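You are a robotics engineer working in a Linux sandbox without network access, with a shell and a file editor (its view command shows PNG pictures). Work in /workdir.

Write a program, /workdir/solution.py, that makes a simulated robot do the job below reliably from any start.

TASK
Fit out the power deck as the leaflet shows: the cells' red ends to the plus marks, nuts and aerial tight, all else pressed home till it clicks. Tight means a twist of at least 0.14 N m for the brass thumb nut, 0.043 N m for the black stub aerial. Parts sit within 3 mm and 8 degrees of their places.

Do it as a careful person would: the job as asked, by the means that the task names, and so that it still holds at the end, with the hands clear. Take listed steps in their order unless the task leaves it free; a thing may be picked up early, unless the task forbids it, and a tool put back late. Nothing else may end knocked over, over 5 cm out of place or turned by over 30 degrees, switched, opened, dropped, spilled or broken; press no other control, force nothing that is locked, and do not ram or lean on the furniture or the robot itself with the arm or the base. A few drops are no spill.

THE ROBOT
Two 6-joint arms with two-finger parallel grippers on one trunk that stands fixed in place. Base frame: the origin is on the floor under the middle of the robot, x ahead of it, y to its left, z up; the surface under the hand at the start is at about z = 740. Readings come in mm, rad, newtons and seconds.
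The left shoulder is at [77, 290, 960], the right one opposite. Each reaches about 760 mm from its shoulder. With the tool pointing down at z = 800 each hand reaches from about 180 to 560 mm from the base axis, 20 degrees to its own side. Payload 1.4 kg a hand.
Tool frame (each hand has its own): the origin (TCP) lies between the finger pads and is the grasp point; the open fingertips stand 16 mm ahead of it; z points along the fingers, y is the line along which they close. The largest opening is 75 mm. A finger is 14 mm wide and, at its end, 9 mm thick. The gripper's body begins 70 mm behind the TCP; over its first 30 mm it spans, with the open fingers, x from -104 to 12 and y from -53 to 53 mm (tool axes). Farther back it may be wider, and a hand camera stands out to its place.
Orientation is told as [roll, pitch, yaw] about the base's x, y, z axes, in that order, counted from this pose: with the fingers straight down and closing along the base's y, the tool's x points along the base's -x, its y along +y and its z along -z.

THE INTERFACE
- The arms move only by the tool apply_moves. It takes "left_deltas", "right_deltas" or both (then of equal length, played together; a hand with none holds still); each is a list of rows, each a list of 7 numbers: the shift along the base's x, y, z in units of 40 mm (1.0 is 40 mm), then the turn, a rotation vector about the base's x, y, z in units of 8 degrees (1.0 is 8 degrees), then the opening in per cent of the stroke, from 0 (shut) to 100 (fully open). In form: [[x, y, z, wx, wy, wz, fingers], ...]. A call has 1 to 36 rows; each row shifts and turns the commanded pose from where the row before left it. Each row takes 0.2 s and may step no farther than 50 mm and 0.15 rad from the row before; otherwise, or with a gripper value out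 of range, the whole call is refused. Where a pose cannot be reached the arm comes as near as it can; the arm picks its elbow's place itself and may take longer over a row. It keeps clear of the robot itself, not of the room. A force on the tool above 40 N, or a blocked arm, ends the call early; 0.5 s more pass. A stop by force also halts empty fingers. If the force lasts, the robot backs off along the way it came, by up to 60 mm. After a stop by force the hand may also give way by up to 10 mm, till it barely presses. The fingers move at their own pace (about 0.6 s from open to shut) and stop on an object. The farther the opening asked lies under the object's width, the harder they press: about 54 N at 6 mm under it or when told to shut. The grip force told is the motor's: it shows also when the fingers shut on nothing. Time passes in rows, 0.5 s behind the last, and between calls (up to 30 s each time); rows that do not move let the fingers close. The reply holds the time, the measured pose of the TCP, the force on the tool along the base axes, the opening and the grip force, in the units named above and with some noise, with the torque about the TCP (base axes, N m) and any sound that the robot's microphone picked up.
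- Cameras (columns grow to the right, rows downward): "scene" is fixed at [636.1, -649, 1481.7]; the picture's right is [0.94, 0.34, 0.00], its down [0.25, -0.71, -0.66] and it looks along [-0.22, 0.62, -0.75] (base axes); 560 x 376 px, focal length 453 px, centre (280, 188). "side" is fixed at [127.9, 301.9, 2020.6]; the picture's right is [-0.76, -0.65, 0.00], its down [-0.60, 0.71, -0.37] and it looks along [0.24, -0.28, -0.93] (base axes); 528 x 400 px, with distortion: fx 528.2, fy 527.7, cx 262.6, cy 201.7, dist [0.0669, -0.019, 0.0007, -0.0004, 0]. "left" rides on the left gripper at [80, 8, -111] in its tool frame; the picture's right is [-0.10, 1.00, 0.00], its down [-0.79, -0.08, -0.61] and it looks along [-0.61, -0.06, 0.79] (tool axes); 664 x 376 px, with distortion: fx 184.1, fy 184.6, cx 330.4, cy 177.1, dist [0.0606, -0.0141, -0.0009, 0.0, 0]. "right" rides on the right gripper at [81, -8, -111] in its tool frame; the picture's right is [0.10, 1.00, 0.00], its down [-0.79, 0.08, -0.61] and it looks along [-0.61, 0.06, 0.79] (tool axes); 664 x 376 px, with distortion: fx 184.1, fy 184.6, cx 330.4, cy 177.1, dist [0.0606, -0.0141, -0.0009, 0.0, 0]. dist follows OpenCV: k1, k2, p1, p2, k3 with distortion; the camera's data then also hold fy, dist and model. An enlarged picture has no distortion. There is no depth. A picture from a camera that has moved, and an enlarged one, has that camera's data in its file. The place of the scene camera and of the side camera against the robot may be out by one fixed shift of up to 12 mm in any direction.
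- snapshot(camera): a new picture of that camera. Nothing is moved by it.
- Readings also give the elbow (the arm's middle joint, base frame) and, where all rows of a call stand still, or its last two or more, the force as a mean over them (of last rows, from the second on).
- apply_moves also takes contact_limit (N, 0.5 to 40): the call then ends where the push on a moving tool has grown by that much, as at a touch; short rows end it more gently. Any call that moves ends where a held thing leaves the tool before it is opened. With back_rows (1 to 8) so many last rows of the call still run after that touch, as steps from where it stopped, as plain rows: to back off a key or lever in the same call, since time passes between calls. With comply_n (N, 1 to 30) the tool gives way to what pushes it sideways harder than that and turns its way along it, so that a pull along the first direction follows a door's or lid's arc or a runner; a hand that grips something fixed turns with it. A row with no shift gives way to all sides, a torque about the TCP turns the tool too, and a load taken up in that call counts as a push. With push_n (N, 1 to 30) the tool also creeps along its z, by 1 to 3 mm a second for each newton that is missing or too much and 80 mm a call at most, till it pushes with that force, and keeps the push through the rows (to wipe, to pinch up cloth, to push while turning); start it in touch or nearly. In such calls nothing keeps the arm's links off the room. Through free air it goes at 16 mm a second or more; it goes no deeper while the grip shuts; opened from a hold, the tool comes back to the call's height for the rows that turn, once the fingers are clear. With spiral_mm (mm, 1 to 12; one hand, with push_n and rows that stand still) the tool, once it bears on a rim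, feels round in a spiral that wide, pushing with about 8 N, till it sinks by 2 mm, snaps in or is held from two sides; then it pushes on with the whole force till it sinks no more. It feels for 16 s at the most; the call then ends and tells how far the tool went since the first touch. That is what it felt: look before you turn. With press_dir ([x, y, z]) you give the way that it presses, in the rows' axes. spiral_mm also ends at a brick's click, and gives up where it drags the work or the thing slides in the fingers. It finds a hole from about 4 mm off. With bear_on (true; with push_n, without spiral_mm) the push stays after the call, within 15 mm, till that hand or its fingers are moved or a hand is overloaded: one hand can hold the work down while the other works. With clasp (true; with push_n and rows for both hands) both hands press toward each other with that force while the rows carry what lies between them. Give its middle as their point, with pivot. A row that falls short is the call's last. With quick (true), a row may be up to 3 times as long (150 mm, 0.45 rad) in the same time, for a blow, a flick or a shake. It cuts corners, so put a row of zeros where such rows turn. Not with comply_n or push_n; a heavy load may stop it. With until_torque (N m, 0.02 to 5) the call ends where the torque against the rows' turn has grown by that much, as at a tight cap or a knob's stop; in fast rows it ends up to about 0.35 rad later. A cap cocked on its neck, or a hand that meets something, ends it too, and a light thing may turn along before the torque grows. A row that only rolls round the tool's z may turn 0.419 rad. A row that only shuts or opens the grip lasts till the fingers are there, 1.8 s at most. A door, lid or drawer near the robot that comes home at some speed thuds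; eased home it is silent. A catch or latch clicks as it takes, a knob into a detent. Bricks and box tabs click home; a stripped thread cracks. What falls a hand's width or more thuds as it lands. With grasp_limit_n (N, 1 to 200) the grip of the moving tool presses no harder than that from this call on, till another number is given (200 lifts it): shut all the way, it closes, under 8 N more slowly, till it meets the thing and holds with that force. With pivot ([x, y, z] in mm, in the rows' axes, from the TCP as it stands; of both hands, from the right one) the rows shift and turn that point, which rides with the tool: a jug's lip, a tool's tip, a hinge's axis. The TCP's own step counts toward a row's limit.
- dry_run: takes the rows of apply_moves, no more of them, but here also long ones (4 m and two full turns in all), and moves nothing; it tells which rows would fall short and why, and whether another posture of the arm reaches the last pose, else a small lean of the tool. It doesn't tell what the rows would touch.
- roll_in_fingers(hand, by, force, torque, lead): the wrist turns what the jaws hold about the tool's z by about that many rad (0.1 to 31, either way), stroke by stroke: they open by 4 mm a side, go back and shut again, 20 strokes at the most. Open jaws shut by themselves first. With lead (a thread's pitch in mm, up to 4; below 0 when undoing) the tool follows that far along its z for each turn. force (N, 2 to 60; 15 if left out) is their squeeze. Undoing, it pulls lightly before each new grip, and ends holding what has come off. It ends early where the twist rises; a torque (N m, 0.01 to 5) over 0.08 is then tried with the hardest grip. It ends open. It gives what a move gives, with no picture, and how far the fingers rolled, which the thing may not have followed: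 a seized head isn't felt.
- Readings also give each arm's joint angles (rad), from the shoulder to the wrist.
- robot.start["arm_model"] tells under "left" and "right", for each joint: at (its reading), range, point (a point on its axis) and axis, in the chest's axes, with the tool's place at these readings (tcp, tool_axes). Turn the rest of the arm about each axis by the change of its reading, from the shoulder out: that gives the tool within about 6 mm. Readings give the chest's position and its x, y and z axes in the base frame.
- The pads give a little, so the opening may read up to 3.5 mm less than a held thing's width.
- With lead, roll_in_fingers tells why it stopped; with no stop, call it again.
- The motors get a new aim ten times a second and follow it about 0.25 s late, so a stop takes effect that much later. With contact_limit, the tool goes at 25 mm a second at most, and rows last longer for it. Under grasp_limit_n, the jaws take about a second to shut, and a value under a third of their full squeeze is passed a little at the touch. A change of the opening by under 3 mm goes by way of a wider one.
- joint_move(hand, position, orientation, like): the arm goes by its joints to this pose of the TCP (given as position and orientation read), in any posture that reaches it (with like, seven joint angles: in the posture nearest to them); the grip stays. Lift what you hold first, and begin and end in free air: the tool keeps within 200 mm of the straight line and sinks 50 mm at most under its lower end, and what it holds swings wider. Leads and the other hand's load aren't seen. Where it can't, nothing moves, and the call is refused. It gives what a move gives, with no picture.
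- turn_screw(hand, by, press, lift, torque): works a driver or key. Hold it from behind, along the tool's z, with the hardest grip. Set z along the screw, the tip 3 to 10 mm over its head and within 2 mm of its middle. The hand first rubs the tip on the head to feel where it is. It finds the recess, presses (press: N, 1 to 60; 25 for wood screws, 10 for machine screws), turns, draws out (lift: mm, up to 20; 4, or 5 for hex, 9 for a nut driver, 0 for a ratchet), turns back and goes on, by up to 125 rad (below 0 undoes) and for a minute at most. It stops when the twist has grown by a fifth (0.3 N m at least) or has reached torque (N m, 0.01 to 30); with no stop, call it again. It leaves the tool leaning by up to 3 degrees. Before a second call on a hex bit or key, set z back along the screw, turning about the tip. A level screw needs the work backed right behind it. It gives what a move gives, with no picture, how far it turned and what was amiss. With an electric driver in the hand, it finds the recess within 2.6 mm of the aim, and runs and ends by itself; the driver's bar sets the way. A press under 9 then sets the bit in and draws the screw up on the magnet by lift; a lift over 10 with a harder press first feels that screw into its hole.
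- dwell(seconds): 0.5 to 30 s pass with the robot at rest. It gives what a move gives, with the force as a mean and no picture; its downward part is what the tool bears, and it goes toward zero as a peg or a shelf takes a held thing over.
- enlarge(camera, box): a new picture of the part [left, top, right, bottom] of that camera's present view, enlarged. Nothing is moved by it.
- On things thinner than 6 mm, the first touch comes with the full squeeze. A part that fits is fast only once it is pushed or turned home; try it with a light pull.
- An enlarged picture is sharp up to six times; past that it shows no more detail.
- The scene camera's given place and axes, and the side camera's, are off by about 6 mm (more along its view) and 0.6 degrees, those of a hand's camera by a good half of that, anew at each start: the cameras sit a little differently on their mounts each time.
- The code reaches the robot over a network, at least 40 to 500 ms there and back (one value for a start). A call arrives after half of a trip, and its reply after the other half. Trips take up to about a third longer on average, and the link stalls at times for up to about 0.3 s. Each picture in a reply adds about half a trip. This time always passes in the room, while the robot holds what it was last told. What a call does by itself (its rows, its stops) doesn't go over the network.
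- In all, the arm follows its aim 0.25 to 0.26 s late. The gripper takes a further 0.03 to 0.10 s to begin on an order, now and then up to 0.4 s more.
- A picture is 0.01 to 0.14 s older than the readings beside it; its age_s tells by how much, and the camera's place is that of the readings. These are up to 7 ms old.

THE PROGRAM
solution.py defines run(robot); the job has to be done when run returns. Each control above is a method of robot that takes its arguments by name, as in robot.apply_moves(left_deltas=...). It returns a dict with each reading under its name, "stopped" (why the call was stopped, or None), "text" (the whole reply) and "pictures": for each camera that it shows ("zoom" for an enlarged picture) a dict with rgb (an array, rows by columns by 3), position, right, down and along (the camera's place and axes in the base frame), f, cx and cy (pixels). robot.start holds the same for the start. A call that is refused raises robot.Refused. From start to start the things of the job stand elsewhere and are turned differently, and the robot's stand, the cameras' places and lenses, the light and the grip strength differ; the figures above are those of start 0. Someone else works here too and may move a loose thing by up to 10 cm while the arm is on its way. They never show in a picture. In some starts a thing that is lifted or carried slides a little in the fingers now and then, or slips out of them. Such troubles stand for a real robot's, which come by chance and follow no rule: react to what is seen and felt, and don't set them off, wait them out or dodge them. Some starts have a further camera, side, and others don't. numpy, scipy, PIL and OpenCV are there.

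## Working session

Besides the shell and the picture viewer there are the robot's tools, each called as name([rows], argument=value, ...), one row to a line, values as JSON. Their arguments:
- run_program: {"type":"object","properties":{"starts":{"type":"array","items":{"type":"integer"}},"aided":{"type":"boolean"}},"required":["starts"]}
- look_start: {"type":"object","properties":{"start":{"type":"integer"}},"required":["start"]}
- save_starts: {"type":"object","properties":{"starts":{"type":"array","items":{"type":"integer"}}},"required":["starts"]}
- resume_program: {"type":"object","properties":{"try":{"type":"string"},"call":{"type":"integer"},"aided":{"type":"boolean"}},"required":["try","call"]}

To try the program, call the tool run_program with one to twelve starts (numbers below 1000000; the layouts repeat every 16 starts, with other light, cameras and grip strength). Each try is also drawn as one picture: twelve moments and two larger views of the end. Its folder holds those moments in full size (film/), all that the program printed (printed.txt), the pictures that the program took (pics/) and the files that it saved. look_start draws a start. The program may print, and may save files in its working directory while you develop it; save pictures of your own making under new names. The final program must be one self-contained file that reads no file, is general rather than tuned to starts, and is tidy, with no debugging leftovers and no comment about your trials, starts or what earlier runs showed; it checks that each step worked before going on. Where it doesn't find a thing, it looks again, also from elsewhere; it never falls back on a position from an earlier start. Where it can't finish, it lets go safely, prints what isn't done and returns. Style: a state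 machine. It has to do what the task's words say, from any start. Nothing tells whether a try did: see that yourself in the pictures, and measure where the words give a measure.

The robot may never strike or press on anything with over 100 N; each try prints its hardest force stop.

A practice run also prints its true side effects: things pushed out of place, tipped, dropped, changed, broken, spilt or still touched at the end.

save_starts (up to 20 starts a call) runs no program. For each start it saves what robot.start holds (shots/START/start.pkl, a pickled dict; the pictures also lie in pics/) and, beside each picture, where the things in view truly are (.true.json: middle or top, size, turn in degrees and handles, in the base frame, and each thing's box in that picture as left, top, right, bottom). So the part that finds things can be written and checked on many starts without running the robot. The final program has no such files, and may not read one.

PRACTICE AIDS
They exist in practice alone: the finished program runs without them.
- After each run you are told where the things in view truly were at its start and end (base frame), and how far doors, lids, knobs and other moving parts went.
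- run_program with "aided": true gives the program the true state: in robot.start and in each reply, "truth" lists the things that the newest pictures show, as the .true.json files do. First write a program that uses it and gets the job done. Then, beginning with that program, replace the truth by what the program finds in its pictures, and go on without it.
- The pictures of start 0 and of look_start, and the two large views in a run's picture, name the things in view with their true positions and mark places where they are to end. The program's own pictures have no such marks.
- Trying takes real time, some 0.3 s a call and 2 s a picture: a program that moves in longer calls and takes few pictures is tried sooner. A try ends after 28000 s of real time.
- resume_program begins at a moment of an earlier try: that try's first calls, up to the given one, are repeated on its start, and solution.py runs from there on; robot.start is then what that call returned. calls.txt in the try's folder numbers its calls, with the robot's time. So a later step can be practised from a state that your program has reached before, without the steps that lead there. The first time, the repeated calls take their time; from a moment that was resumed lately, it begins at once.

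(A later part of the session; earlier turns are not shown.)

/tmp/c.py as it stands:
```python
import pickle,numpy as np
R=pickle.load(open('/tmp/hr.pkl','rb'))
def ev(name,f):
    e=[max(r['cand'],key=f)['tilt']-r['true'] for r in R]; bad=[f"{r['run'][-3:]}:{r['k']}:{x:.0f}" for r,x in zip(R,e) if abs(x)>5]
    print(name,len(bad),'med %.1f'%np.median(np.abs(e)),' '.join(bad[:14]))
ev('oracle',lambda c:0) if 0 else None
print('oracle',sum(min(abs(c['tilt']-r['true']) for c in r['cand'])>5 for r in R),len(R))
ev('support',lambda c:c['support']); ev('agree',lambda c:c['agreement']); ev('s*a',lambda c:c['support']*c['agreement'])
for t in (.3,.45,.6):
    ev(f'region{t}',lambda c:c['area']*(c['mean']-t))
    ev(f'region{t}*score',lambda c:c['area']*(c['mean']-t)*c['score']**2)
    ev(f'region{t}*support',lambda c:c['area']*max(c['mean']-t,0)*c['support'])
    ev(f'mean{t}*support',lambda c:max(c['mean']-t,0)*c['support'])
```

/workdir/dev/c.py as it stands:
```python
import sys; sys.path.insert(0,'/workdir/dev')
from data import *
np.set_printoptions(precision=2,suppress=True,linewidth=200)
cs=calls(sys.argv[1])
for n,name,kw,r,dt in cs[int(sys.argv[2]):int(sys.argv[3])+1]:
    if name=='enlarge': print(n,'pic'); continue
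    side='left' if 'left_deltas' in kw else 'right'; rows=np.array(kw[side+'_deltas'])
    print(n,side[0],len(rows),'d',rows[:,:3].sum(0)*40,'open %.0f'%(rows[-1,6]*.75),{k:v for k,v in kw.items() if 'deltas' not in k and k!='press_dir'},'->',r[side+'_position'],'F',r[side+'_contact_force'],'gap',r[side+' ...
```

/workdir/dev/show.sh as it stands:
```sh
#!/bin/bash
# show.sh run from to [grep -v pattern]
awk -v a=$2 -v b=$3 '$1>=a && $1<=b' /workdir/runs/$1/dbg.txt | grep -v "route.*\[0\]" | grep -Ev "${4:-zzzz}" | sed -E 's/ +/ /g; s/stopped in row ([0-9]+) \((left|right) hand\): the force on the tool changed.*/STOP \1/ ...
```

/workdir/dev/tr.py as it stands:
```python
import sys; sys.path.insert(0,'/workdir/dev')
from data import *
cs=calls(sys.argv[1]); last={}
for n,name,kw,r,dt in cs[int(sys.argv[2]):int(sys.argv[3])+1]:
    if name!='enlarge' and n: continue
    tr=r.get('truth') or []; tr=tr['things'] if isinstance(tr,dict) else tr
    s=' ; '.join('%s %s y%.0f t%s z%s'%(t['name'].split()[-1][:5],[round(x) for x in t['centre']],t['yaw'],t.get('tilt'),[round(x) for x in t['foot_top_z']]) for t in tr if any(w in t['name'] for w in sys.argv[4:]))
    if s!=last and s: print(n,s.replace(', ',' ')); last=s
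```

View /workdir/pics/m.png

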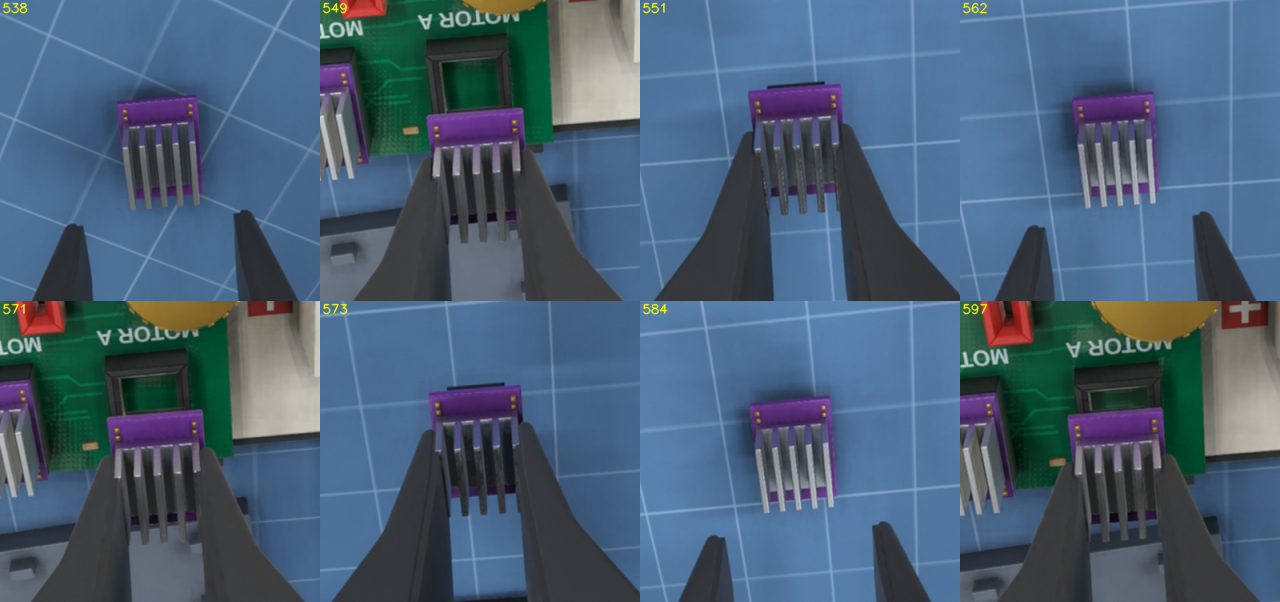

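```bash
cd /workdir; W=170 dev/show.sh 023_start128 340 424 'sight\|route\|push\|==' | grep -v sight | head -50; python3 dev/tr.py 023_start128 340 430 cell; python3 dev/c.py 023_start128 349 353 | cut -c1-200; python3 dev/c.py 023_start128 397 401 | cut -c1-200; python3 dev/c.py 023_start128 414 419 | cut -c1-200
```

```text
342 observe left [-254.61 -40.86 0.06] [('cell', 0.99), ('cell', 0.92)]
342 plan cell left tilt 0.0 cost 0.06 seat [-66. -17. 4.3] width 18.0 [-0. 0. 22.] 0.3 
344 close 0.97 0.98 [ 1.6 0.53 0.78 -0.49 -0.17 0.04] lowest 0.76
350 pick miss [-0.35 0.52 0.1 ] touch False False gap 16.6 [-0.21 -0.42 0.88]
351 route left [13, 0]
352 said stopped in row 8 (left hand): the held thing left the tool; the commanded pose is now the 
352 TROUBLE Slip('a part slipped out of the fingers')
355 observe left [-195. -15. -9.] [('cell', 1.0), ('cell', 1.0), ('red fuse', 0.87), ('receiver', 0.82)]
355 == choose t 848.4 cpu 195
357 observe left [-239.99 -28.08 0.28] [('cell', 0.99), ('cell', 0.99), ('relay', 0.31)]
357 plan cell left tilt 7.5 cost 0.54 seat [-66. 17. 4.3] width 18.0 [ 1.17 0. 21.42] 0.3 
359 close 0.94 0.98 [ 0.18 0.32 -0.09 -0.25 0.5 0.15] lowest 0.13
366 pick miss [ 0.15 -0.3 -0.06] touch False False gap 16.0 [-0.23 0.28 0.5 ]
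367 route left [22, 0]
369 held 0.68 0.95 [-0.28 -0.14 0.67 -0.04 -1.3 -0.65] 16.0 False
369 align [-0.52 0.14 9.6 -1.22 0.27 0.4 ] [0. 0.]
371 held 0.69 0.97 [-0.12 0.17 0.09 -0.09 -0.38 -0.39] 16.0 False
371 align [-0.11 0.36 -0.03 -0.73 0.25 0.4 ] [0. 0.]
379 at [1.21 0.22 5.04] [-0.11 -0.64 0.27] F [0.2 0. 5.4] lag [ 0.4 0.02 -3.74]
381 push 31.2 [-0.9 -0.4 7.8] [ 0.49 -0.78 -5.18] 16.0
382 push 30.55 [-0.9 0.3 11.1] [ 0.54 -1.31 -6.13] 16.0
383 said snap
383 push 25.97 [-2.5 1.2 8.6] [ 0.52 -1.15 -4.25] 16.0
383 pressed True -0.52 [-2.5 1.2 8.6]
387 result cell 0.85 [0.37 0.06 0.18] [-1.44 1.23 -0.07] True
387 == choose t 892.3 cpu 209
389 observe left [-159.7 -78.15 1.52] [('cell', 1.0), ('red fuse', 0.96), ('receiver', 0.85)]
389 plan cell left tilt 15.0 cost 0.44 seat [-66. -17. 4.3] width 18.0 [ 2.33 0. 22.19] 0.3 
391 close 0.91 0.97 [ 0.83 0.32 -0.72 -0.19 0.26 0.18] lowest -0.32
398 pick miss [-0.33 -0.38 -0.52] touch False False gap 16.2 [-0.07 0.08 0.19]
399 route left [150, 3, 0]
400 said stopped in row 12 (left hand): the held thing left the tool; the commanded pose is now the 
400 TROUBLE Slip('a part slipped out of the fingers')
403 observe left [-145. -80. -9.] [('cell', 1.0), ('red fuse', 0.93), ('receiver', 0.83)]
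403 == choose t 926.1 cpu 220
405 observe left [-157.53 -78.9 0.62] [('cell', 0.98), ('red fuse', 0.94), ('receiver', 0.84)]
405 plan cell left tilt 15.0 cost 3.54 seat [-66. -17. 4.3] width 18.0 [-3.83 1.21 23.11] 0.3 
407 close 0.9 0.93 [ 1.43 0.32 -2.27 0.5 0.75 0.05] lowest -2.04
416 pick miss [-0.47 -0.03 0.34] touch True True gap 16.4 [-0.84 0.28 0.26]
417 route left [167, 7, 0]
418 said stopped in row 20 (left hand): the held thing left the tool; the commanded pose is now the thud, thud
418 TROUBLE Slip('a part slipped out of the fingers')
421 observe left [-110. -35. -9.] [('red fuse', 1.0), ('receiver', 0.87)]
423 observe left [-55. -5. -9.] [('receiver', 0.9), ('red fuse', 0.89), ('arming link', 0.88)]
342 cell [340 194 749] y-130 t0 z[740 758] ; cell [302 99 749] y29 t0 z[740 758] ; clamp [425 -345 745] y-14 t0 z[740 751]
355 cell [352 180 749] y-129 t97 z[739 759] ; cell [302 99 749] y29 t0 z[740 758] ; clamp [425 -345 745] y-14 t0 z[740 751]
369 cell [397 7 793] y-89 t96 z[783 803] ; cell [302 99 749] y29 t0 z[740 758] ; clamp [425 -345 745] y-14 t0 z[740 751]
371 cell [397 7 783] y-90 t96 z[773 794] ; cell [302 99 749] y29 t0 z[740 758] ; clamp [425 -345 745] y-14 t0 z[740 751]
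387 cell [397 6 763] y-90 t96 z[752 773] ; cell [302 99 749] y29 t0 z[740 758] ; clamp [425 -345 745] y-14 t0 z[740 751]
403 cell [397 6 763] y-90 t96 z[752 773] ; cell [301 97 749] y26 t1 z[740 758] ; clamp [425 -345 745] y-14 t0 z[740 751]
421 cell [397 6 763] y-90 t96 z[752 773] ; cell [188 106 55] y149 t90 z[46 64] ; clamp [425 -345 745] y-14 t0 z[740 751]
349 l 1 d [ 0.16  0.08 -2.7 ] open 29 {} -> [337.8, 195.6, 759.7] F [-0.6, 0.3, 0.3] gap 29.4 0.1  
350 l 1 d [0. 0. 0.] open 0 {'grasp_limit_n': 200} -> [337.6, 195.7, 759.2] F [-0.1, -0.3, 1.4] gap 16.6 54.7  
351 l 3 d [ 0.52 -0.13 24.93] open 0 {} -> [337.5, 196.1, 782.5] F [0.4, -0.5, -1.8] gap 16.6 54.0  
352 l 14 d [  21.98 -188.83   21.25] open 0 {} -> [364.6, 137.5, 813.4] F [1.8, -1.7, -1.1] gap 0.0 37.6 stopped in row 8 (left hand): the held thing left the tool; the comman 
353 l 3 d [ 0.35 -0.01 24.98] open 0 {} -> [363.6, 138.8, 837.8] F [0.5, 0.1, -1.2] gap 0.0 37.5  
397 l 1 d [ 0.36  0.26 -2.59] open 29 {} -> [297.1, 96.8, 762.0] F [0.1, -0.4, 1.2] gap 29.0 0.1  
398 l 1 d [0. 0. 0.] open 0 {'grasp_limit_n': 200} -> [297.4, 96.6, 761.7] F [-0.8, 0.9, 0.3] gap 16.2 53.5  
399 l 3 d [ 0.41  0.02 24.91] open 0 {} -> [297.6, 96.8, 784.4] F [1.0, -1.0, -1.9] gap 16.2 54.2  
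400 l 32 d [ 62.48 -86.13  20.52] open 0 {} -> [299.0, 85.4, 835.1] F [2.0, -1.2, -1.2] gap 0.0 39.6 stopped in row 12 (left hand): the held thing left the tool; the comma 
401 l 3 d [ 0.35  0.08 24.95] open 0 {} -> [298.8, 86.0, 858.2] F [0.4, 0.3, -1.0] gap 0.0 39.4  
414 l 1 d [-0.   -0.08 -2.94] open 30 {} -> [302.8, 98.5, 762.6] F [0.7, 1.2, 4.3] gap 30.2 0.0  
415 l 1 d [0.88 0.49 1.92] open 30 {} -> [303.0, 99.2, 763.2] F [-0.7, 1.1, 0.0] gap 30.2 0.1  
416 l 1 d [0. 0. 0.] open 0 {'grasp_limit_n': 200} -> [303.9, 98.4, 763.4] F [-0.2, -0.1, 0.3] gap 16.4 53.6  
417 l 3 d [ 0.31  0.03 24.92] open 0 {} -> [303.2, 99.0, 788.1] F [-0.3, -0.3, -0.9] gap 16.4 54.3  
418 l 32 d [ 57.06 -94.24  19.08] open 0 {} -> [342.5, 52.0, 840.7] F [2.1, -1.6, 0.0] gap 0.1 41.6 stopped in row 20 (left hand): the held thing left the tool; the comma thud, thud
419 l 3 d [ 0.26  0.15 24.95] open 0 {} -> [342.9, 52.5, 864.8] F [3.5, -2.1, -1.3] gap 0.1 41.7  
```

```bash
cd /workdir; W=170 dev/show.sh 023_start130 140 222 'zzz' | grep -v "sight\|route" | head -50; python3 dev/tr.py 023_start130 120 300 nut board | cut -c1-200
```

```text
148 held 0.58 0.86 [ 0.01 -0.05 -0.05 0.12 0.02 0.03] 20.8 False
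148 gauge [11.63 0.38 -1.61] 0 [-1. 1.7 3.6]
152 held 0.54 0.83 [-0.22 -0.05 0.57 0.02 0.43 -0.03] 20.8 True
152 align [-1.34 -1.66 -0.12 0.43 0.52 0.19] [0. 0.]
155 held 0.6 0.84 [-0.02 -0.04 0.26 0.06 0.23 -0.02] 20.8 True
155 align [-0.57 0.17 -0.39 0.25 0.26 0.27] [0. 0.]
160 at [-0.55 0.27 5.62] [-0.07 -0.05 0.02] F [ 0. -0.8 4.7] lag [-0.09 0.4 -2.05]
161 held 0.55 0.84 [-0.05 -0.02 0.24 -0.02 0.58 0.01] 20.9 True
168 held 0.63 0.93 [ 0.44 0.02 -0.07 -0.01 1.26 -0. ] 20.9 True
168 align [-0.47 1.51 -5.1 1.11 0.68 0.04] [ 0.25 -1. ]
171 held 0.59 0.86 [-0.12 -0.06 0.01 0.15 -0.27 -0.02] 20.9 True
171 align [-0.34 -0.37 -1.89 -0.22 0.13 0. ] [ 0.25 -1. ]
177 at [ 0.47 -0.53 4.79] [-0.16 -0.22 -0.04] F [-1.4 1.1 5.5] lag [ 0.77 -0.79 -3.36]
178 span 29 11
179 first [-0.57 1.1 3.67] [ 1.1 -1.2 3.2] [-0.11 -0.08 0.02]
183 result thumb nut 0.78 [-0.54 -0.25 4.2 ] [-1.19 -2.03 -0.13] False
195 result thumb nut 0.79 [-0.11 1.22 9.66] [-1.52 0.09 -0.17] False
205 result thumb nut 0.05 [-0.2 -1.7 4.09] [-0.73 -6.24 -0.07] False
207 observe left [ 0. 10. -9.] [('blue fuse', 0.92), ('driver', 0.75), ('driver', 0.7), ('thumb nut', 0.38), ('thumb nut', 0.35), ('red fuse', 0.32)]
209 observe left [-50. -25. -9.] [('relay', 0.97), ('charger', 0.9), ('cell', 0.81), ('driver', 0.75), ('relay', 0.49), ('receiver', 0.41), ('thumb nut', 0.4), ('aerial',
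211 observe left [-11.37 28.24 8.68] [('blue fuse', 0.9), ('driver', 0.76), ('relay', 0.42), ('thumb nut', 0.41), ('relay', 0.35), ('thumb nut', 0.32)]
213 observe left [-25. -20. -9.] [('relay', 1.0), ('charger', 0.85), ('driver', 0.73), ('driver', 0.7), ('relay', 0.36), ('relay', 0.32), ('thumb nut', 0.32)]
216 observe right [66.92 66.68 0.35] [('cell', 0.91), ('aerial', 0.9), ('relay', 0.65), ('thumb nut', 0.55), ('aerial', 0.41), ('relay', 0.35), ('relay', 0.34)]
216 == choose t 528.9 cpu 208
219 observe left [-158.58 -92.06 0.31] [('thumb nut', 1.0), ('relay', 0.92), ('red fuse', 0.91), ('receiver', 0.86), ('relay', 0.48), ('relay', 0.38), ('relay', 0.34)]
219 plan thumb nut left tilt 0.0 cost 0.4 seat [-6. 0. 9.7] width 22.2 [-0. 0. 28.] 0.3 
221 close 0.68 0.94 [-0.06 0.5 0.89 -0.38 1.52 -6.59] lowest 0.76
120 board [399 -5 762] y-90 t0 z[757 768] ; nut [289 199 749] y-152 t0 z[740 758] ; nut [412 217 749] y126 t0 z[740 758]
123 board [399 -5 762] y-90 t0 z[757 768] ; nut [289 199 749] y-152 t0 z[740 758] ; nut [412 217 749] y126 t0 z[740 758] ; rest [553 234 745] y-94 t0 z[740 750]
135 board [399 -5 762] y-90 t0 z[757 768] ; nut [289 199 749] y-152 t0 z[740 758] ; nut [380 35 792] y-176 t0 z[783 801]
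148 board [399 -5 762] y-90 t0 z[757 768] ; nut [289 199 749] y-152 t0 z[740 758] ; nut [380 35 768] y-176 t0 z[759 777]
152 board [399 -5 762] y-90 t0 z[757 768] ; nut [289 199 749] y-152 t0 z[740 758] ; nut [379 44 779] y-176 t0 z[770 788]
155 board [399 -5 762] y-90 t0 z[757 768] ; nut [289 199 749] y-152 t0 z[740 758] ; nut [380 46 779] y-175 t1 z[770 788]
161 board [400 -5 762] y-90 t0 z[757 768] ; nut [289 199 749] y-152 t0 z[740 758] ; nut [381 46 773] y-175 t0 z[764 782]
163 board [400 -5 763] y-90 t0 z[757 768] ; nut [289 199 749] y-152 t0 z[740 758] ; nut [381 46 773] y-175 t0 z[764 782]
168 board [400 -5 770] y-90 t0 z[765 776] ; nut [289 199 749] y-152 t0 z[740 758] ; nut [381 46 781] y-175 t0 z[772 790]
171 board [400 -7 775] y-90 t1 z[768 782] ; nut [289 199 749] y-152 t0 z[740 758] ; nut [381 44 784] y-175 t1 z[775 793]
183 board [400 -7 771] y-89 t3 z[762 780] ; nut [289 199 749] y-152 t0 z[740 758] ; nut [380 45 779] y100 t3 z[769 788]
195 board [402 -5 771] y-88 t3 z[762 780] ; nut [289 199 749] y-152 t0 z[740 758] ; nut [382 46 779] y128 t3 z[769 788]
205 board [454 40 772] y-39 t4 z[762 783] ; nut [289 199 749] y-152 t0 z[740 758] ; nut [400 57 778] y-176 t4 z[769 788]
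232 board [454 40 772] y-39 t4 z[762 783] ; nut [379 35 790] y-154 t0 z[781 799] ; nut [400 57 778] y-176 t4 z[769 788]
239 board [453 40 772] y-39 t4 z[762 783] ; nut [379 35 785] y-154 t1 z[775 794] ; nut [400 57 778] y-176 t4 z[769 788]
243 board [454 40 772] y-39 t4 z[762 783] ; nut [378 34 787] y-154 t1 z[778 797] ; nut [400 57 778] y-176 t4 z[769 788]
249 board [454 40 772] y-39 t4 z[762 783] ; nut [379 33 773] y-154 t1 z[764 782] ; nut [400 57 778] y-176 t4 z[769 788]
254 board [458 45 772] y-38 t3 z[763 781] ; nut [379 47 784] y-154 t2 z[775 794] ; nut [405 62 779] y-175 t3 z[769 789]
256 board [457 44 773] y-38 t4 z[762 783] ; nut [380 37 794] y-140 t1 z[785 804] ; nut [404 61 779] y-175 t4 z[769 789]
269 board [457 44 773] y-38 t4 z[762 783] ; nut [378 37 762] y-139 t1 z[753 772] ; nut [404 61 779] y-175 t4 z[769 789]
272 board [457 45 772] y-38 t4 z[763 781] ; nut [378 47 784] y-139 t1 z[775 794] ; nut [405 62 779] y-175 t4 z[769 789]
285 board [457 44 773] y-38 t4 z[762 783] ; nut [385 43 764] y37 t88 z[751 777] ; nut [404 61 779] y-153 t4 z[769 789]
```

```bash
cd /workdir; W=150 dev/show.sh 023_start134 508 740 'zzz' | grep -v "sight\|route\|  push\| align\|stroke" | head -64; python3 dev/tr.py 023_start134 500 740 board | cut -c1-200
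```

```text
508 observe right [-16.01 -92.72 -5.8 ] [('blue fuse', 1.0)]
508 plan blue fuse left tilt 90.0 cost 7.37 seat None width 18.9 [-13.7 -0. 14. ] 0.3 
511 close 0.92 0.98 [-0.44 0.43 -1.04 -1.37 1.53 -0.18] lowest -0.61
511 plan blue fuse right tilt 97.5 cost 7.56 seat None width 18.9 [-15.08 -0. 13.21] 0.3 
514 close 0.96 0.99 [-0.12 -0.17 -1.04 -0.43 2.57 0.34] lowest -0.9
523 said pop
523 pick miss [ 0.08 0.4 -0.16] touch True True gap 17.6 [-0.01 0.36 -0.14]
526 held 0.85 0.97 [-0.43 0.02 0.4 0.09 1.4 0.03] 17.6 False
530 down 0.04
533 == choose t 1150.0 cpu 244
535 observe right [190.23 0.08 -6.21] [('blue fuse', 1.0)]
535 plan blue fuse right tilt 41.25 cost 4.03 seat [ -4. -16. 1.7] width 18.9 [-4.53 -0. 26.3 ] 0.3 
537 close 0.82 0.91 [-0.49 -0.41 0.77 -0.17 -0.91 0.01] lowest 0.59
545 pick miss [0.42 0.59 0.05] touch True True gap 17.6 [-0.05 -0.35 0.14]
549 held 0.78 0.94 [ 0.09 -0.04 0.45 0.03 -0.32 0.02] 17.6 False
549 pivot wall [115.4 -45.8 -3. ] lean 45.0 slant 41.57 by 41.57 hinge [-1.4 0. 17.21] [ 5.51 -0.03 12.95]
564 held 0.93 0.98 [12.72 0. 4.16 -0.13 42.09 0.21] 17.5 False
564 now slant -0.52 tip [ 7.86 -0.04 30.91] tilt 1.81
564 replan tilt 0.52 cost 0.57 [ -4. -16. 1.7] False
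567 held 0.68 0.99 [ 0.11 -0.01 -0.19 0.14 0.77 -0.12] 17.5 False
571 held 0.72 0.99 [-0.01 -0.04 -0.02 0.14 -0.07 0.15] 17.5 False
575 push 44.88 [-1.3 -4.1 8.3] [ 0.09 0.5 -1.93] 17.5
575 at [-0.45 -0.35 4.32] [-0.26 0.02 -0.35] F [-1.3 -4.1 8.3] lag [ 0.09 0.5 -1.93]
576 held 0.92 0.97 [ 0.38 -0.08 -0.32 0.17 0.88 0.08] 17.5 False
581 held 0.72 0.98 [-0.28 0.09 0.12 -0.13 -1. -0.15] 17.5 False
586 push 45.03 [ 0.1 -1.9 9. ] [-0.56 -0.17 -2.79] 17.5
586 at [ 0.42 -0.15 4.57] [-0.14 -0.91 0.15] F [ 0.1 -1.9 9. ] lag [-0.56 -0.17 -2.79]
587 held 0.93 0.99 [ 0.45 -0.07 -0.25 0.12 0.99 0.25] 17.5 False
590 held 0.77 0.97 [-0.44 0.06 0.27 -0.2 -0.91 -0.18] 17.5 False
595 push 44.79 [-0.8 -2.3 10.1] [-0.01 -0.35 -2.92] 17.5
595 at [ 1.3 -0.06 4.32] [-0.01 -0.73 0.03] F [-0.8 -2.3 10.1] lag [-0.01 -0.35 -2.92]
596 held 0.87 0.96 [ 0.91 -0.09 -0.33 0.23 2.36 0.06] 17.5 False
601 held 0.85 0.98 [ 0.28 -0.02 -0.34 -0.1 0.39 -0.09] 17.5 False
603 held 0.66 0.83 [ 1.15 -0.1 -0.31 0.16 3.22 0.04] 17.5 False
603 replan tilt 7.16 cost 0.66 [ -4. -16. 1.7] False
606 held 0.88 0.97 [-1.62 0.21 1.29 -0.57 -2.8 0.05] 17.5 False
610 held 0.88 0.94 [-0.78 -0.05 0.57 0.11 -2.51 0.09] 17.5 False
612 held 0.75 0.88 [ 0.05 0.14 -0.15 -0.14 -0.51 -0.02] 17.5 False
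616 push 48.71 [-1.5 -0.1 11.6] [-0.85 2.43 -3.44] 17.5
616 at [1.55 0.51 7.56] [-0.02 0.13 -0.04] F [-1.5 -0.1 11.6] lag [-0.85 2.43 -3.44]
617 held 0.61 0.78 [ 0.39 -0.09 -0.19 0.34 0.78 -0.23] 17.5 False
617 gauge [1.94 0.61 7.74] 7.0 [-1.5 -0.1 11.6]
622 held 0.84 0.96 [ 0.35 -0.08 -0.91 0.12 -0.2 -0.03] 17.5 True
626 held 0.77 0.9 [ 0.08 0.01 -0.07 -0.23 0.23 -0.13] 17.5 True
630 at [0.72 0.03 6.82] [-0.23 -0.55 0.42] F [-0.3 2. 8.5] lag [-1.1 1.84 -2.97]
631 held 0.66 0.79 [-1.77 -0.07 0.42 0.17 -3.92 -0.72] 17.5 True
636 held 0.73 0.87 [ 1.56 0.07 -0.38 0.07 3.22 0.35] 17.5 True
638 held 0.69 0.81 [-0.42 -0.02 0.08 -0.23 -0.72 -0.2 ] 17.5 True
638 replan tilt 0.74 cost 0.75 [ -4. -16. 1.7] False
640 held 0.83 0.98 [ 0.97 0.1 -0.3 -0.35 3.26 -0. ] 17.5 True
642 held 0.81 0.92 [-0.33 -0.13 0.18 0.35 -1.28 0.69] 17.5 True
646 at [0.62 0.93 6.94] [ 0.56 0.85 -0.88] F [-1.1 0.8 9.3] lag [-1.47 1.57 -3. ]
647 held 0.55 0.75 [ 0.16 0.16 -0.19 -0.16 -0.3 0.27] 17.5 True
652 held 0.83 0.92 [ 0.05 -0.17 -0.21 0.19 0.21 -0.04] 17.5 True
657 at [ 0.63 -0.7 4.75] [ 0.36 -0.24 -0.12] F [-2.2 -0.9 12.9] lag [ 0.24 1.86 -3.96]
658 held 0.53 0.72 [ 0.46 0.12 -0.31 -0.18 0.77 -0.16] 17.5 True
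661 held 0.9 0.97 [ 0.51 -0.03 -1.16 0.01 0.77 -0. ] 17.5 True
665 at [ 0.57 -0.21 4.23] [ 0.02 -0.91 -0.15] F [-2.2 -0.8 4. ] lag [ 0.05 1.44 -1.34]
667 push 46.22 [-2.3 -1.2 9. ] [-0.32 1.11 -2.72] 17.5
668 push 46.62 [-0.2 1.1 15.1] [ 0.12 1.38 -4.3 ] 17.5
669 push 46.81 [-0.4 2.7 19.8] [ 0.21 2. -5.86] 17.5
670 push 46.8 [-3. 2.7 22.8] [ 0.1 2.36 -7.49] 17.5
670 pressed False 4.87 [-3. 2.7 22.8]
674 result blue fuse 0.66 [-0.49 0.91 8.59] [-12. 1.14 0.11] False
506 board [349 -155 762] y-90 t0 z[757 768]
526 board [349 -156 762] y-90 t0 z[757 768]
576 board [350 -156 762] y-90 t0 z[757 768]
581 board [349 -156 762] y-90 t0 z[757 768]
601 board [349 -159 771] y-90 t3 z[762 779]
603 board [350 -159 775] y-89 t4 z[764 785]
606 board [349 -162 771] y-89 t3 z[762 780]
658 board [349 -162 768] y-89 t2 z[761 776]
```

```bash
cd /workdir; python3 dev/tr.py 023_start137 90 1110 board | cut -c1-80 | awk '{k=$3" "$4" "$5" "$6" "$7; if(k!=l) print; l=k}' | head -40
```

```text
99 board [399 -157 762] y-90 t0 z[757 768]
137 board [399 -157 762] y-91 t0 z[757 768]
139 board [399 -157 764] y-90 t0 z[758 770]
142 board [400 -157 767] y-90 t2 z[759 774]
144 board [399 -158 769] y-90 t3 z[761 778]
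152 board [399 -158 768] y-90 t2 z[761 776]
154 board [399 -159 770] y-91 t3 z[762 779]
160 board [399 -157 768] y-91 t2 z[761 776]
208 board [399 -156 762] y-90 t0 z[757 768]
334 board [399 -157 762] y-90 t0 z[757 768]
369 board [400 -156 762] y-90 t0 z[757 768]
507 board [399 -156 762] y-90 t0 z[757 768]
676 board [399 -158 771] y-90 t3 z[762 779]
680 board [399 -159 777] y-90 t5 z[766 788]
683 board [398 -160 775] y-90 t5 z[765 786]
689 board [399 -159 770] y-91 t3 z[761 779]
694 board [398 -159 775] y-90 t4 z[764 785]
698 board [399 -161 775] y-90 t5 z[765 785]
702 board [399 -160 774] y-90 t4 z[764 784]
710 board [400 -160 768] y-90 t2 z[760 776]
715 board [399 -162 772] y-90 t4 z[763 782]
719 board [400 -162 774] y-90 t4 z[764 784]
723 board [400 -163 768] y-90 t2 z[761 776]
731 board [400 -162 768] y-90 t2 z[761 776]
736 board [399 -164 775] y-90 t4 z[764 785]
738 board [398 -163 777] y-91 t5 z[766 788]
742 board [398 -160 770] y-91 t3 z[761 779]
746 board [398 -159 770] y-91 t3 z[761 779]
792 board [398 -158 770] y-91 t3 z[761 779]
811 board [398 -158 769] y-91 t3 z[761 778]
815 board [399 -157 769] y-91 t3 z[761 778]
826 board [399 -156 770] y-90 t3 z[762 778]
829 board [400 -157 762] y-90 t0 z[757 768]
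837 board [400 -156 762] y-90 t0 z[757 768]
842 board [399 -156 769] y-90 t2 z[761 777]
844 board [398 -164 777] y-91 t5 z[766 788]
846 board [398 -160 775] y-91 t5 z[765 786]
850 board [399 -158 769] y-91 t3 z[761 778]
852 board [398 -158 774] y-91 t4 z[764 784]
858 board [398 -158 769] y-91 t3 z[761 778]
```

```bash
cd /workdir; for a in "132 695 762" "141 738 822" "138 712 845"; do set -- $a; echo "--- $1"; W=130 dev/show.sh 023_start$1 $2 $3 'zzz' | grep -v "sight\|route\|  push\| push \| align\|stroke\|==" | head -34; python3 dev/tr.py 023_start$1 $2 $3 relay | cut -c1-60 | tr '\n' '|' | sed 's/relay//g'; echo; done
```

```text
--- 132
695 observe right [192.68 -85.73 3.32] [('relay', 0.69)]
695 plan relay right tilt 0.0 cost 0.2 seat [ 22. -17. 1.7] width 15.8 [ 0. -0. 31.5] 0.3 
697 close 0.46 0.6 [ 0.28 -1.94 -2.29 -4.64 2.99 -2.95] lowest -2.45
705 pick miss [ 0.21 0.08 -0.28] touch False False gap 16.5 [-0.07 -0.37 0.42]
709 held 0.44 0.59 [ 5.91 0.85 2.77 -0.28 -4.56 0.73] 16.5 False
709 replan tilt 4.56 cost 0.03 [ 22. -17. 1.7] False
711 held 0.35 0.59 [10.24 0.44 0.31 -0.48 16.28 -0.04] 16.5 False
711 held 0.4 0.7 [ 9.45 0.6 9.44 -0.62 -3.62 0.35] 16.5 False
714 held 0.47 0.68 [ 5.4 -0.18 2.46 -0.22 1.59 -0.16] 16.5 False
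714 held 0.43 0.65 [-1.76 -2.25 11.92 0.48 0.51 -1.88] 16.5 False
719 at [-0.25 -0.01 2.91] [0. 0. 0.19] F [-0.6 0. 6.8] lag [ 0.25 -0.04 -2.68]
725 pressed False 3.28 [-1.6 2.9 24. ]
729 result relay 0.53 [-0.9 1.15 8.3 ] [-0.32 -0.34 -2.3 ] False
743 pushed False 6.02 [-2.2 1.8 26.1]
746 result relay 0.53 [-0.14 0.76 1.75] [-3.54 1.62 -0.54] False
758 pushed False 6.56 [-2.3 3.2 26.7]
761 result relay 0.52 [-0.14 0.41 1.94] [-3.15 2.28 -0.43] False
761 plan relay right tilt 7.5 cost 0.72 seat [ 22. -17. 1.7] width 15.8 [-3.59 -0. 31.86] 0.3 
695  [245 -204 752] y-175 t0 z[740 765]|709  [334 -80 795] y-2 t1 z[783 808]|711  [334 -71 796] y0 t4 z[783 809]|714  [334 -71 788] y0 t5 z[775 801]|729  [333 -77 779] y-3 t3 z[766 792]|746  [333 -78 777] y-1 t0 z[764 789]|
--- 141
738 observe right [243.21 18.28 3.21] [('relay', 0.58)]
738 plan relay right tilt 0.0 cost 0.2 seat [ 22. -17. 1.7] width 15.8 [-0. 0. 31.5] 0.3 
740 close 0.43 0.57 [ 1.31 -1.35 -0.7 -4.07 -8.08 4.62] lowest -0.81
747 pick miss [ 0.87 -0.24 -0.22] touch False False gap 16.6 [-0.81 -0.01 1.93]
751 held 0.42 0.57 [ 3.39 -0.19 3.67 0.21 -5.87 -0.56] 16.6 False
751 replan tilt 5.88 cost 0.06 [ 22. -17. 1.7] False
753 held 0.39 0.62 [ 4.93 -1.81 3.73 1.5 1.64 -0.14] 16.6 False
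753 held 0.37 0.6 [ 5.08 -0.66 10.86 -0.06 17.43 -0.32] 16.6 False
755 held 0.33 0.51 [ 4.25 0.33 1.59 -0.46 1.68 -0.14] 16.6 False
755 held 0.42 0.6 [ 3.17 0.31 3.93 -0.26 0.98 -0.11] 16.6 False
755 replan tilt 4.9 cost 0.04 [ 22. -17. 1.7] False
757 held 0.26 0.47 [ 4.89 -0.58 1.45 0.09 1.97 -0.5 ] 16.6 False
757 held 0.65 0.87 [ -1.29 -0.12 14.22 0.33 -15.51 0.87] 16.6 False
759 held 0.44 0.63 [ 4.06 0.48 -0.49 -0.6 6.8 0.28] 16.6 False
759 held 0.41 0.68 [ 9.13 0.04 5.85 -0.21 -1.62 0.05] 16.6 False
765 at [-0.13 0.65 0.53] [ 0.17 0.01 -0.06] F [0.9 0.1 5.2] lag [-1.33 0.35 -2.37]
773 pressed False -0.28 [-2.2 2.7 20.8]
777 result relay 0.46 [ 1. -0.28 0.34] [ 7.95 -0.8 -0.28] False
795 pushed False -11.61 [-1.9 0.6 23.8]
798 result relay 0.39 [ 0.52 0.71 -1.69] [1.96 6. 0.63] False
816 pushed False -12.89 [ 0.4 0.7 25.1]
819 result relay 0.63 [-0.48 1.4 8.19] [1.47 5.98 1.33] False
822 observe left [-156.27 68.9 1.68] [('receiver', 0.99)]
822 plan receiver left tilt 0.0 cost 2.06 seat [ 30. -33. 0.] width 21.8 [-0. 0. 22.5] 0.3 
738  [399 -204 752] y-167 t0 z[740 765]|751  [382 -30 793] y-1 t8 z[779 807]|753  [381 -24 796] y-1 t13 z[781 810]|755  [382 -22 787] y-1 t13 z[773 801]|757  [382 -21 797] y-1 t12 z[783 812]|759  [383 -20 792] y-1 t12 z[778 806]|777  [384 -15 778] y0 t33 z[763 793]|798  [385 -15 771] y0 t0 z[759 784]|819  [386 -16 774] y0 t87 z[765 782]|
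--- 138
712 observe right [322.02 99.5 3.15] [('thumb nut', 0.46), ('relay', 0.9), ('relay', 0.37), ('relay', 0.37)]
712 plan relay right tilt 0.0 cost 0.2 seat [ 22. -17. 1.7] width 15.8 [ 0. -0. 31.5] 0.3 
714 close 0.75 0.83 [ 1.6 -2.16 2.11 -4.17 -1.57 0.56] lowest 1.77
724 pick miss [-1.43 -0.09 0.95] touch False False gap 14.3 [-1.22 -0.21 0.65]
727 held 0.78 0.85 [ 0.29 -0.29 0. 0.59 3.45 0.14] 14.3 False
731 held 0.74 0.82 [-0.07 -0.57 0.21 1.02 0.14 0.11] 14.3 False
736 at [1.74 0.19 6.59] [ 0.94 -0.57 0.04] F [-1.1 -0.2 10.8] lag [ 1.8 2.07 -3.31]
737 held 0.78 0.85 [-1.5 0.64 0.24 -0.97 -4.37 0.13] 14.3 False
737 gauge [1.64 0.08 6.71] 7.0 [-1.1 -0.2 10.8]
740 held 0.77 0.84 [-1.26 -0.22 -0.21 0.09 -4.58 -0.18] 14.3 True
742 held 0.88 0.92 [ 0.16 0.5 -0.02 -1. 0.52 -0.24] 14.3 True
744 held 0.85 0.9 [ 0.08 0.05 0.03 -0.12 0.3 -0.15] 14.3 True
750 at [ 1.14 -0.3 7.29] [-0.2 -0.38 0.05] F [1.1 1.5 8.1] lag [ 1. 2.54 -2.13]
751 held 0.87 0.91 [ 0.12 -0.03 0.04 -0. 0.67 -0.11] 14.3 True
756 held 0.85 0.9 [-0.05 0.07 0.13 -0.07 -0.14 -0.05] 14.3 True
760 held 0.87 0.91 [-0.02 0.01 0.07 0. 0.07 -0.02] 14.3 True
765 at [-1.09 -0.85 6.02] [-0.16 -0.59 0.21] F [-1.4 -0.6 8.9] lag [ 0.64 2.54 -3.7 ]
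766 held 0.88 0.92 [-0.03 -0.07 0.02 0.07 0.09 0.02] 14.3 True
771 held 0.88 0.92 [-0.03 0.06 0.11 -0.16 0.02 0.02] 14.3 True
775 held 0.88 0.92 [-0.06 0.02 0.08 -0.01 -0.18 0.07] 14.3 True
779 held 0.87 0.91 [-0.07 -0.02 0.06 0.03 -0.08 0. ] 14.3 True
787 at [ 0.06 -0.13 7.86] [ 0.08 -0.84 0.12] F [-0.6 -0.5 9.7] lag [ 1.32 2.98 -4.46]
788 held 0.88 0.92 [-0.27 -0.08 -0.05 0.06 -0.89 0.28] 14.3 True
791 held 0.65 0.75 [ 5.08 -0.83 4.64 -1.27 -4.18 -1.01] 14.3 True
791 replan tilt 9.32 cost 0.14 [ 22. -17. 1.7] False
793 held 0.44 0.64 [ -0.43 0.05 3.82 0. -10.27 0.08] 14.3 False
793 replan tilt 19.49 cost 1.56 [ 22. -17. 1.7] False
795 held 0.29 0.44 [-3.47 -0.08 -2.24 -0.01 -2.47 0.03] 14.3 False
795 held 0.0 0.98 [-19.57 0.02 -8.46 -0.03 -9.52 0.05] 14.3 False
799 held 0.54 0.67 [-5.22 -0.16 -1.96 -0.06 -2.08 0.13] 14.3 False
799 replan tilt 21.57 cost 0.76 [ 22. -17. 1.7] False
801 held 0.54 0.66 [-0.8 0.16 0.77 -0.24 -3.84 0.48] 14.3 False
805 held 0.53 0.66 [ 0.05 0.77 -0.01 -0.57 0.09 0.94] 14.3 False
809 held 0.59 0.7 [ 0.2 0.42 0.11 -0.42 0.95 0.75] 14.3 False
```

```bash
cd /workdir; cat src/h_bench.py; sed -n 1,110p src/g_find.py
```

```text
# ---------------------------------------------------------------------------
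# What is known of the bench
# ---------------------------------------------------------------------------

class Obstacles:
    """Points on the things that are known, and on top of whatever may stand where the table was not seen."""

    def __init__(self, known, unknown):
        self.known = known
        self.clouds = [np.ascontiguousarray(cloud[np.argsort(cloud[:, 2])].T) for cloud in (known, unknown)]

    def clearance(self, shape, where, within=16):
        """How far a shape keeps from the known and from the unknown."""
        corners, into, distances = apply(where, shape.corners), inv(where), []
        low, high = corners.min(0) - within, corners.max(0) + within
        for cloud in self.clouds:
            x, y, _ = cloud = cloud[:, np.searchsorted(cloud[2], low[2]):]
            near = cloud[:, (x > low[0]) & (x < high[0]) & (y > low[1]) & (y < high[1])].T
            distances.append(shape.distance(apply(into, near)).min(initial=within) if len(near) else within)
        return np.array(distances)


class Bench:
    """The deck with what is fitted to it, the loose things round it, and a map of how high all else may stand."""

    STEP, MIDDLE = 5.0, np.array([124, 72])

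    def __init__(self, deck):
        self.deck, self.assembly, self.fitted = deck, DECK.shape, {}
        self.things, self.doubted, self.rests = [], [], []
        x, y = (np.indices((248, 196)) - self.MIDDLE[:, None, None]) * self.STEP
        self.places = apply(deck, np.stack([x, y, np.full_like(x, TABLE_Z - DECK_Z)], -1))
        self.ceiling = np.where(y > 200, 400.0, np.where(np.abs(x) > 330, 120.0, 70.0))
        self.seen = (np.abs(x) < 136) & (np.abs(y) < 62)
        self.ceiling[self.seen] = 0
        self.mat = np.zeros_like(self.seen)

    def goal(self, seat):
        return self.deck @ self.fitted.get(seat.on, np.eye(4)) @ seat.pose

    def beside(self, seat):
        """The shift from a seat to a free spot as high."""
        return self.deck[:3, :3] @ seat.beside

    def set_fitted(self, seat, where):
        """Note the pose of the part in a seat, or None for an empty one."""
        self.fitted.pop(seat, None)
        if where is not None:
            self.fitted[seat] = inv(self.deck) @ where
        parts = [solid.placed(place) for other, place in self.fitted.items() for solid in other.kind.shape.solids]
        self.assembly = Shape(DECK.shape.solids + parts)

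    def loose_count(self, kind):
        return sum(seat.kind is kind and seat not in self.fitted for seat in SEATS) if kind in KINDS else 1

    def loose(self, kind):
        """The best sightings of a kind, as many as there can be."""
        return sorted((t for t in self.things if t.kind is kind), key=lambda t: -t.quality)[:self.loose_count(kind)]

    def obstacles(self, without=None):
        known = [apply(self.deck, self.assembly.cloud)]
        known += [apply(t.pose, t.kind.shape.cloud) for t in self.things + self.rests if t is not without]
        unknown = ndimage.binary_opening(self.ceiling > 0, np.ones((3, 3)))
        heights = np.minimum(self.ceiling, 2.5 * self.STEP * ndimage.distance_transform_edt(unknown))
        sparse = (np.indices(heights.shape) % 2 == 0).all(0)
        tops = (self.places + heights[..., None] * [0, 0, 1])[unknown & (sparse | (heights < 60))]
        return Obstacles(np.vstack(known), tops)

    def hidden_share(self, thing, eye):
        """How much of a thing the deck hides from an eye."""
        points = thing.kind.shape.cloud[::len(thing.kind.shape.cloud) // 12]
        return self.assembly.hides(apply(inv(self.deck) @ thing.pose, points), apply(inv(self.deck), eye), -1).mean()

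    def rest(self, thing, eye):
        """Slide a thing along the line of sight to where it rests: on the table, the cells' stand or the deck."""
        low = thing.kind.lowest(thing.pose) - TABLE_Z
        ray = (thing.middle - eye) / (thing.middle - eye)[2]
        thing.pose = shifted(thing.pose, ray * (10 * (thing.kind is BOARD and low > 5) - low))
        supports = [(self.assembly, self.deck)] + [(STAND_BASE, stand.pose) for stand in self.loose(STAND) if stand is not thing]
        for _ in range(45 * (thing.kind is not STAND)):
            points = apply(thing.pose, thing.kind.shape.cloud[::3])
            if all(shape.distance(apply(inv(where), points)).min() > -1.2 for shape, where in supports):
                break
            thing.pose = shifted(thing.pose, ray)

    def view(self, hand, point, width, deck_hides=True):
        """A picture from a hand's camera, placed by the deck if enough of that shows."""
        picture, blockers = hand.look(point, width), hand.blockers()
        held = [hand.held.blocker(hand.model.mount, 3)] if hand.held else []
        hand.sight(picture, self.assembly, self.deck, blockers + held)
        hidden, deck = picture.covered(blockers), inv(hand.camera) @ self.deck
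        if deck_hides:
            hidden |= picture.covered([(self.assembly, deck, 1.0)]) & ~strange(picture, self.assembly, deck)
            blockers += [(self.assembly, deck, -0.3)]
        return View(picture, hand.camera, self.deck, blockers, hidden)

    def measure_board(self, hand):
        """Measure where the board has come to lie, since it has some play on its studs."""
        board = Thing(BOARD, self.deck @ self.fitted[BOARD_SEAT])
        picture = hand.look(board.middle, 210)
        nuts = [Thing(NUT, self.goal(seat)).blocker(hand.camera) for seat in self.fitted if seat.kind is NUT]
        blockers = hand.blockers() + nuts
        if hand.sight(picture, DECK.shape, self.deck, blockers + [board.blocker(hand.camera, 1.5)]):
            guess = inv(hand.camera) @ board.pose
            fit = Fit(picture, BOARD.shape, guess, guess, spread(guess, 1, [0.2, 0.2, 0.7]), blockers, (10, 6, 4, 3))
            where = at_height(hand.camera @ fit.pose, hand.camera, board.pose[2, 3])
            log('board', fit.score, fit.count, untwist(inv(self.goal(BOARD_SEAT)) @ hand.camera @ fit.pose) / [1, 1, 1, DEG, DEG, DEG], untwist(inv(self.goal(BOARD_SEAT)) @ where)[:2])  # dev
            if fit.score > 0.6 and apart(where, self.goal(BOARD_SEAT)) < 3:
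                self.set_fitted(BOARD_SEAT, level(where, where[2, 3]))

    def raised(self, hand, point):
        """How much higher than it belongs a point of the deck shows."""
        picture, guess = hand.look(point, 110), inv(hand.camera) @ self.deck
        blockers = hand.blockers() + [hand.held.blocker(hand.model.mount, 3)]
        fit = locate(picture, self.assembly, guess, np.linalg.inv(spread(guess, [0.7, 0.7, 2], [2, 1.5, 0.3])), blockers)
        return apply(hand.camera @ fit.pose @ inv(self.deck), point)[2] - point[2]

    def observe(self, hand, point, postures):
        """Look at the bench round a point, and bring the list of things and the map up to date."""
        view = self.view(hand, point, 430)
        for thing in self.loose(STAND):
            if thing.quality > SURE:
                view.explain(thing)
                postures = [(kind, posture) for kind, posture in postures if kind is not STAND]
        found, sought = view.find(postures), {kind for kind, _ in postures}
        for old in list(self.things):
            twins = [new for new in found if new.kind is old.kind and norm(new.middle - old.middle) < 8 + 0.5 * old.kind.radius]
            points = apply(old.pose, old.kind.shape.cloud[::8])
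            in_full = view.at(view.free, points, 20).mean() > 0.9
            if twins and not in_full and twins[0].quality < old.quality:
                found.remove(twins[0])
            elif twins or view.at(view.bare, points).mean() > 0.6 or (in_full and old.kind in sought):
                self.things.remove(old)
        for thing in found:
            thing.examined = norm(thing.middle - point) < 30
            thing.quality *= 0.7 ** sum(other.kind is thing.kind and other.near(thing, -other.kind.radius) for other in self.doubted)
        self.things += found
        for thing in sorted(found, key=lambda thing: thing.kind is not STAND):
            self.rest(thing, view.camera[:3, 3])
            if thing.kind is BOARD and thing.quality > SURE and thing.pose[2, 3] > TABLE_Z + 5:
                self.rests = [Thing(REST, level(thing.pose, TABLE_Z))]
        for thing in self.rests:
            view.explain(thing)
        clear = view.explained & view.free
        for height in (0, 10, 25, 50, 90, 150):
            self.ceiling = np.where(view.at(clear, self.places + [0, 0, height]), np.minimum(self.ceiling, height), self.ceiling)
        self.seen |= view.at(view.free, self.places, 30) | view.at(clear, self.places)
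        self.mat |= view.at(view.mat, self.places)
        log('observe', hand.side, apply(inv(self.deck), point), [(t.kind.name, round(float(t.quality), 2)) for t in found])  # dev


# ---------------------------------------------------------------------------
# Finding things
# ---------------------------------------------------------------------------

SURE = 0.55
ON_TABLE = np.linalg.inv(spread(np.eye(4), [4, 4, 3], [2.5, 2.5, 8]))


class Thing:
    """Something on the bench: its pose, the covariance of that, and how well it matched when last seen."""

    def __init__(self, kind, where, covariance=ON_TABLE, quality=1.0):
        self.kind, self.pose, self.covariance, self.quality = kind, where, covariance, quality
        self.examined = False

    @property
    def middle(self):
        return apply(self.pose, self.kind.middle)

    def near(self, other, margin=0.0):
        return norm(other.middle - self.middle) < other.kind.radius + self.kind.radius + margin

    @property
    def posture(self):
        """That posture of its kind which the thing is nearest to."""
        return max(self.kind.postures, key=lambda posture: posture.rest[2, :3] @ self.pose[2, :3])

    def settled(self):
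        """The thing set level, if it is all but level in one of its postures."""
        up, rest = self.pose[2, :3], self.posture.rest[2, :3]
        if rest @ up < math.cos(6 * DEG) and self.kind is not CELL:
            return self
        turn = rot(np.cross(rest, up))
        turn = self.pose[:3, :3] @ (turn @ rot(np.cross(rest, turn.T @ up)))
        return Thing(self.kind, pose(self.middle - turn @ self.kind.middle, turn), self.covariance, self.quality)

    def flipped(self):
        """The thing turned end for end where it lies."""
        return Thing(self.kind, turned_about(self.middle, rot_z(math.pi)) @ self.pose, self.covariance, self.quality)

    def blocker(self, camera, margin=0.5):
        return self.kind.shape, inv(camera) @ self.pose, margin


class Load(Thing):
    """A part between the fingers, with its pose in the tool's frame; `gauged` once a touch has shown its depth."""

    def __init__(self, kind, where, width):
        super().__init__(kind, where)
        self.width, self.gauged, self.replans, self.picked_at = width, False, 0, self.middle

    @property
    def tilt(self):
        """The angle between the fingers and the way in which the part goes in."""
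        return math.acos(np.clip(-self.pose[2, 2], -1, 1))

    def may_lie_at(self, where):
        return norm(apply(where, self.kind.middle) - self.picked_at) < 9 + 0.15 * self.kind.radius

    def update(self, seen, camera):
        """Take in a sighting. A gauged part keeps its depth, unless it has slid."""
        sight, change = unit(seen[:3, 3] - camera[:3, 3]), seen[:3, 3] - self.pose[:3, 3]
        self.gauged = self.gauged and norm(np.cross(sight, change)) < 1.5
        self.pose = shifted(seen, -sight * (change @ sight) * self.gauged)


class Match:
    """A thing fitted to a view near where it was thought to be; with `search`, anywhere that its covariance allows."""

    def __init__(self, view, thing, blockers=(), search=False):
        shape, picture, axes = thing.kind.shape, view.picture, np.kron(np.eye(2), view.camera[:3, :3])
        blockers = view.blockers + list(blockers)
        guess, covariance = inv(view.camera) @ thing.pose, axes.T @ thing.covariance @ axes
        information = np.linalg.inv(covariance)
        self.fit = fit = (locate(picture, shape, guess, covariance, blockers) if search else
                          Fit(picture, shape, guess, guess, information, blockers, (8, 5, 3), 300))
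        self.thing = Thing(thing.kind, view.camera @ fit.pose, thing.covariance, 0.0)
        self.agreement = self.likeness = 0.0
        if fit.count < 30:
            return
        self.thing.covariance = axes @ np.linalg.inv(np.linalg.inv(fit.doubt(0.4, 0.5)) + information) @ axes.T
        surface, solids = shape.surface_from(inv(fit.pose)[:3, 3], 150)
        pixels, shown = picture.pixels(apply(fit.pose, surface)), view.at(view.free, apply(self.thing.pose, surface))
        rgb = picture.sample(pixels[None])[0]
        colours = view.cues.likeness(shape.colours[solids], rgb)
        self.agreement = fit.score ** 1.5 * min(1, 0.2 + colours[shown].sum() / max(shown.sum(), 1))
        self.inside, self.around = view.masks(shape, fit.pose)
        if len(self.around):
            matt = shown & (shape.colours[solids] != STEEL)
            foreign = matt & ~POSSIBLE[np.unique(shape.colours)[:, None], colour_bins(rgb)].any(0)
            solid = min(1.0, 1.35 - view.table.flat[self.inside].mean()) * np.clip(1.15 - 2.5 * foreign.mean(), 0.3, 1)
            self.likeness = self.agreement * picture.contains(pixels, 14).mean() * shown.mean() ** 0.5 * solid
            rim = picture.soft.reshape(-1, 3)[self.around]
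            unlike = view.cues.likeness(np.unique(shape.colours)[:, None], rim).max(0) < 0.5
            self.stands_out = 0.7 * unlike * (self.likeness > 0.8)

    def rate(self, explained):
        """The quality of the match: a thing also has to end where its shape does."""
        if self.likeness:
            ends = np.maximum(explained.flat[self.around], self.stands_out).mean()
            self.thing.quality = self.likeness * min(1.0, ends + 0.05) ** 2
        return self.thing.quality


class View:
    """A picture of the bench from a known place, with masks of what is free to see, of the bare table and of its mat."""

    def __init__(self, picture, camera, deck, blockers, hidden):
```

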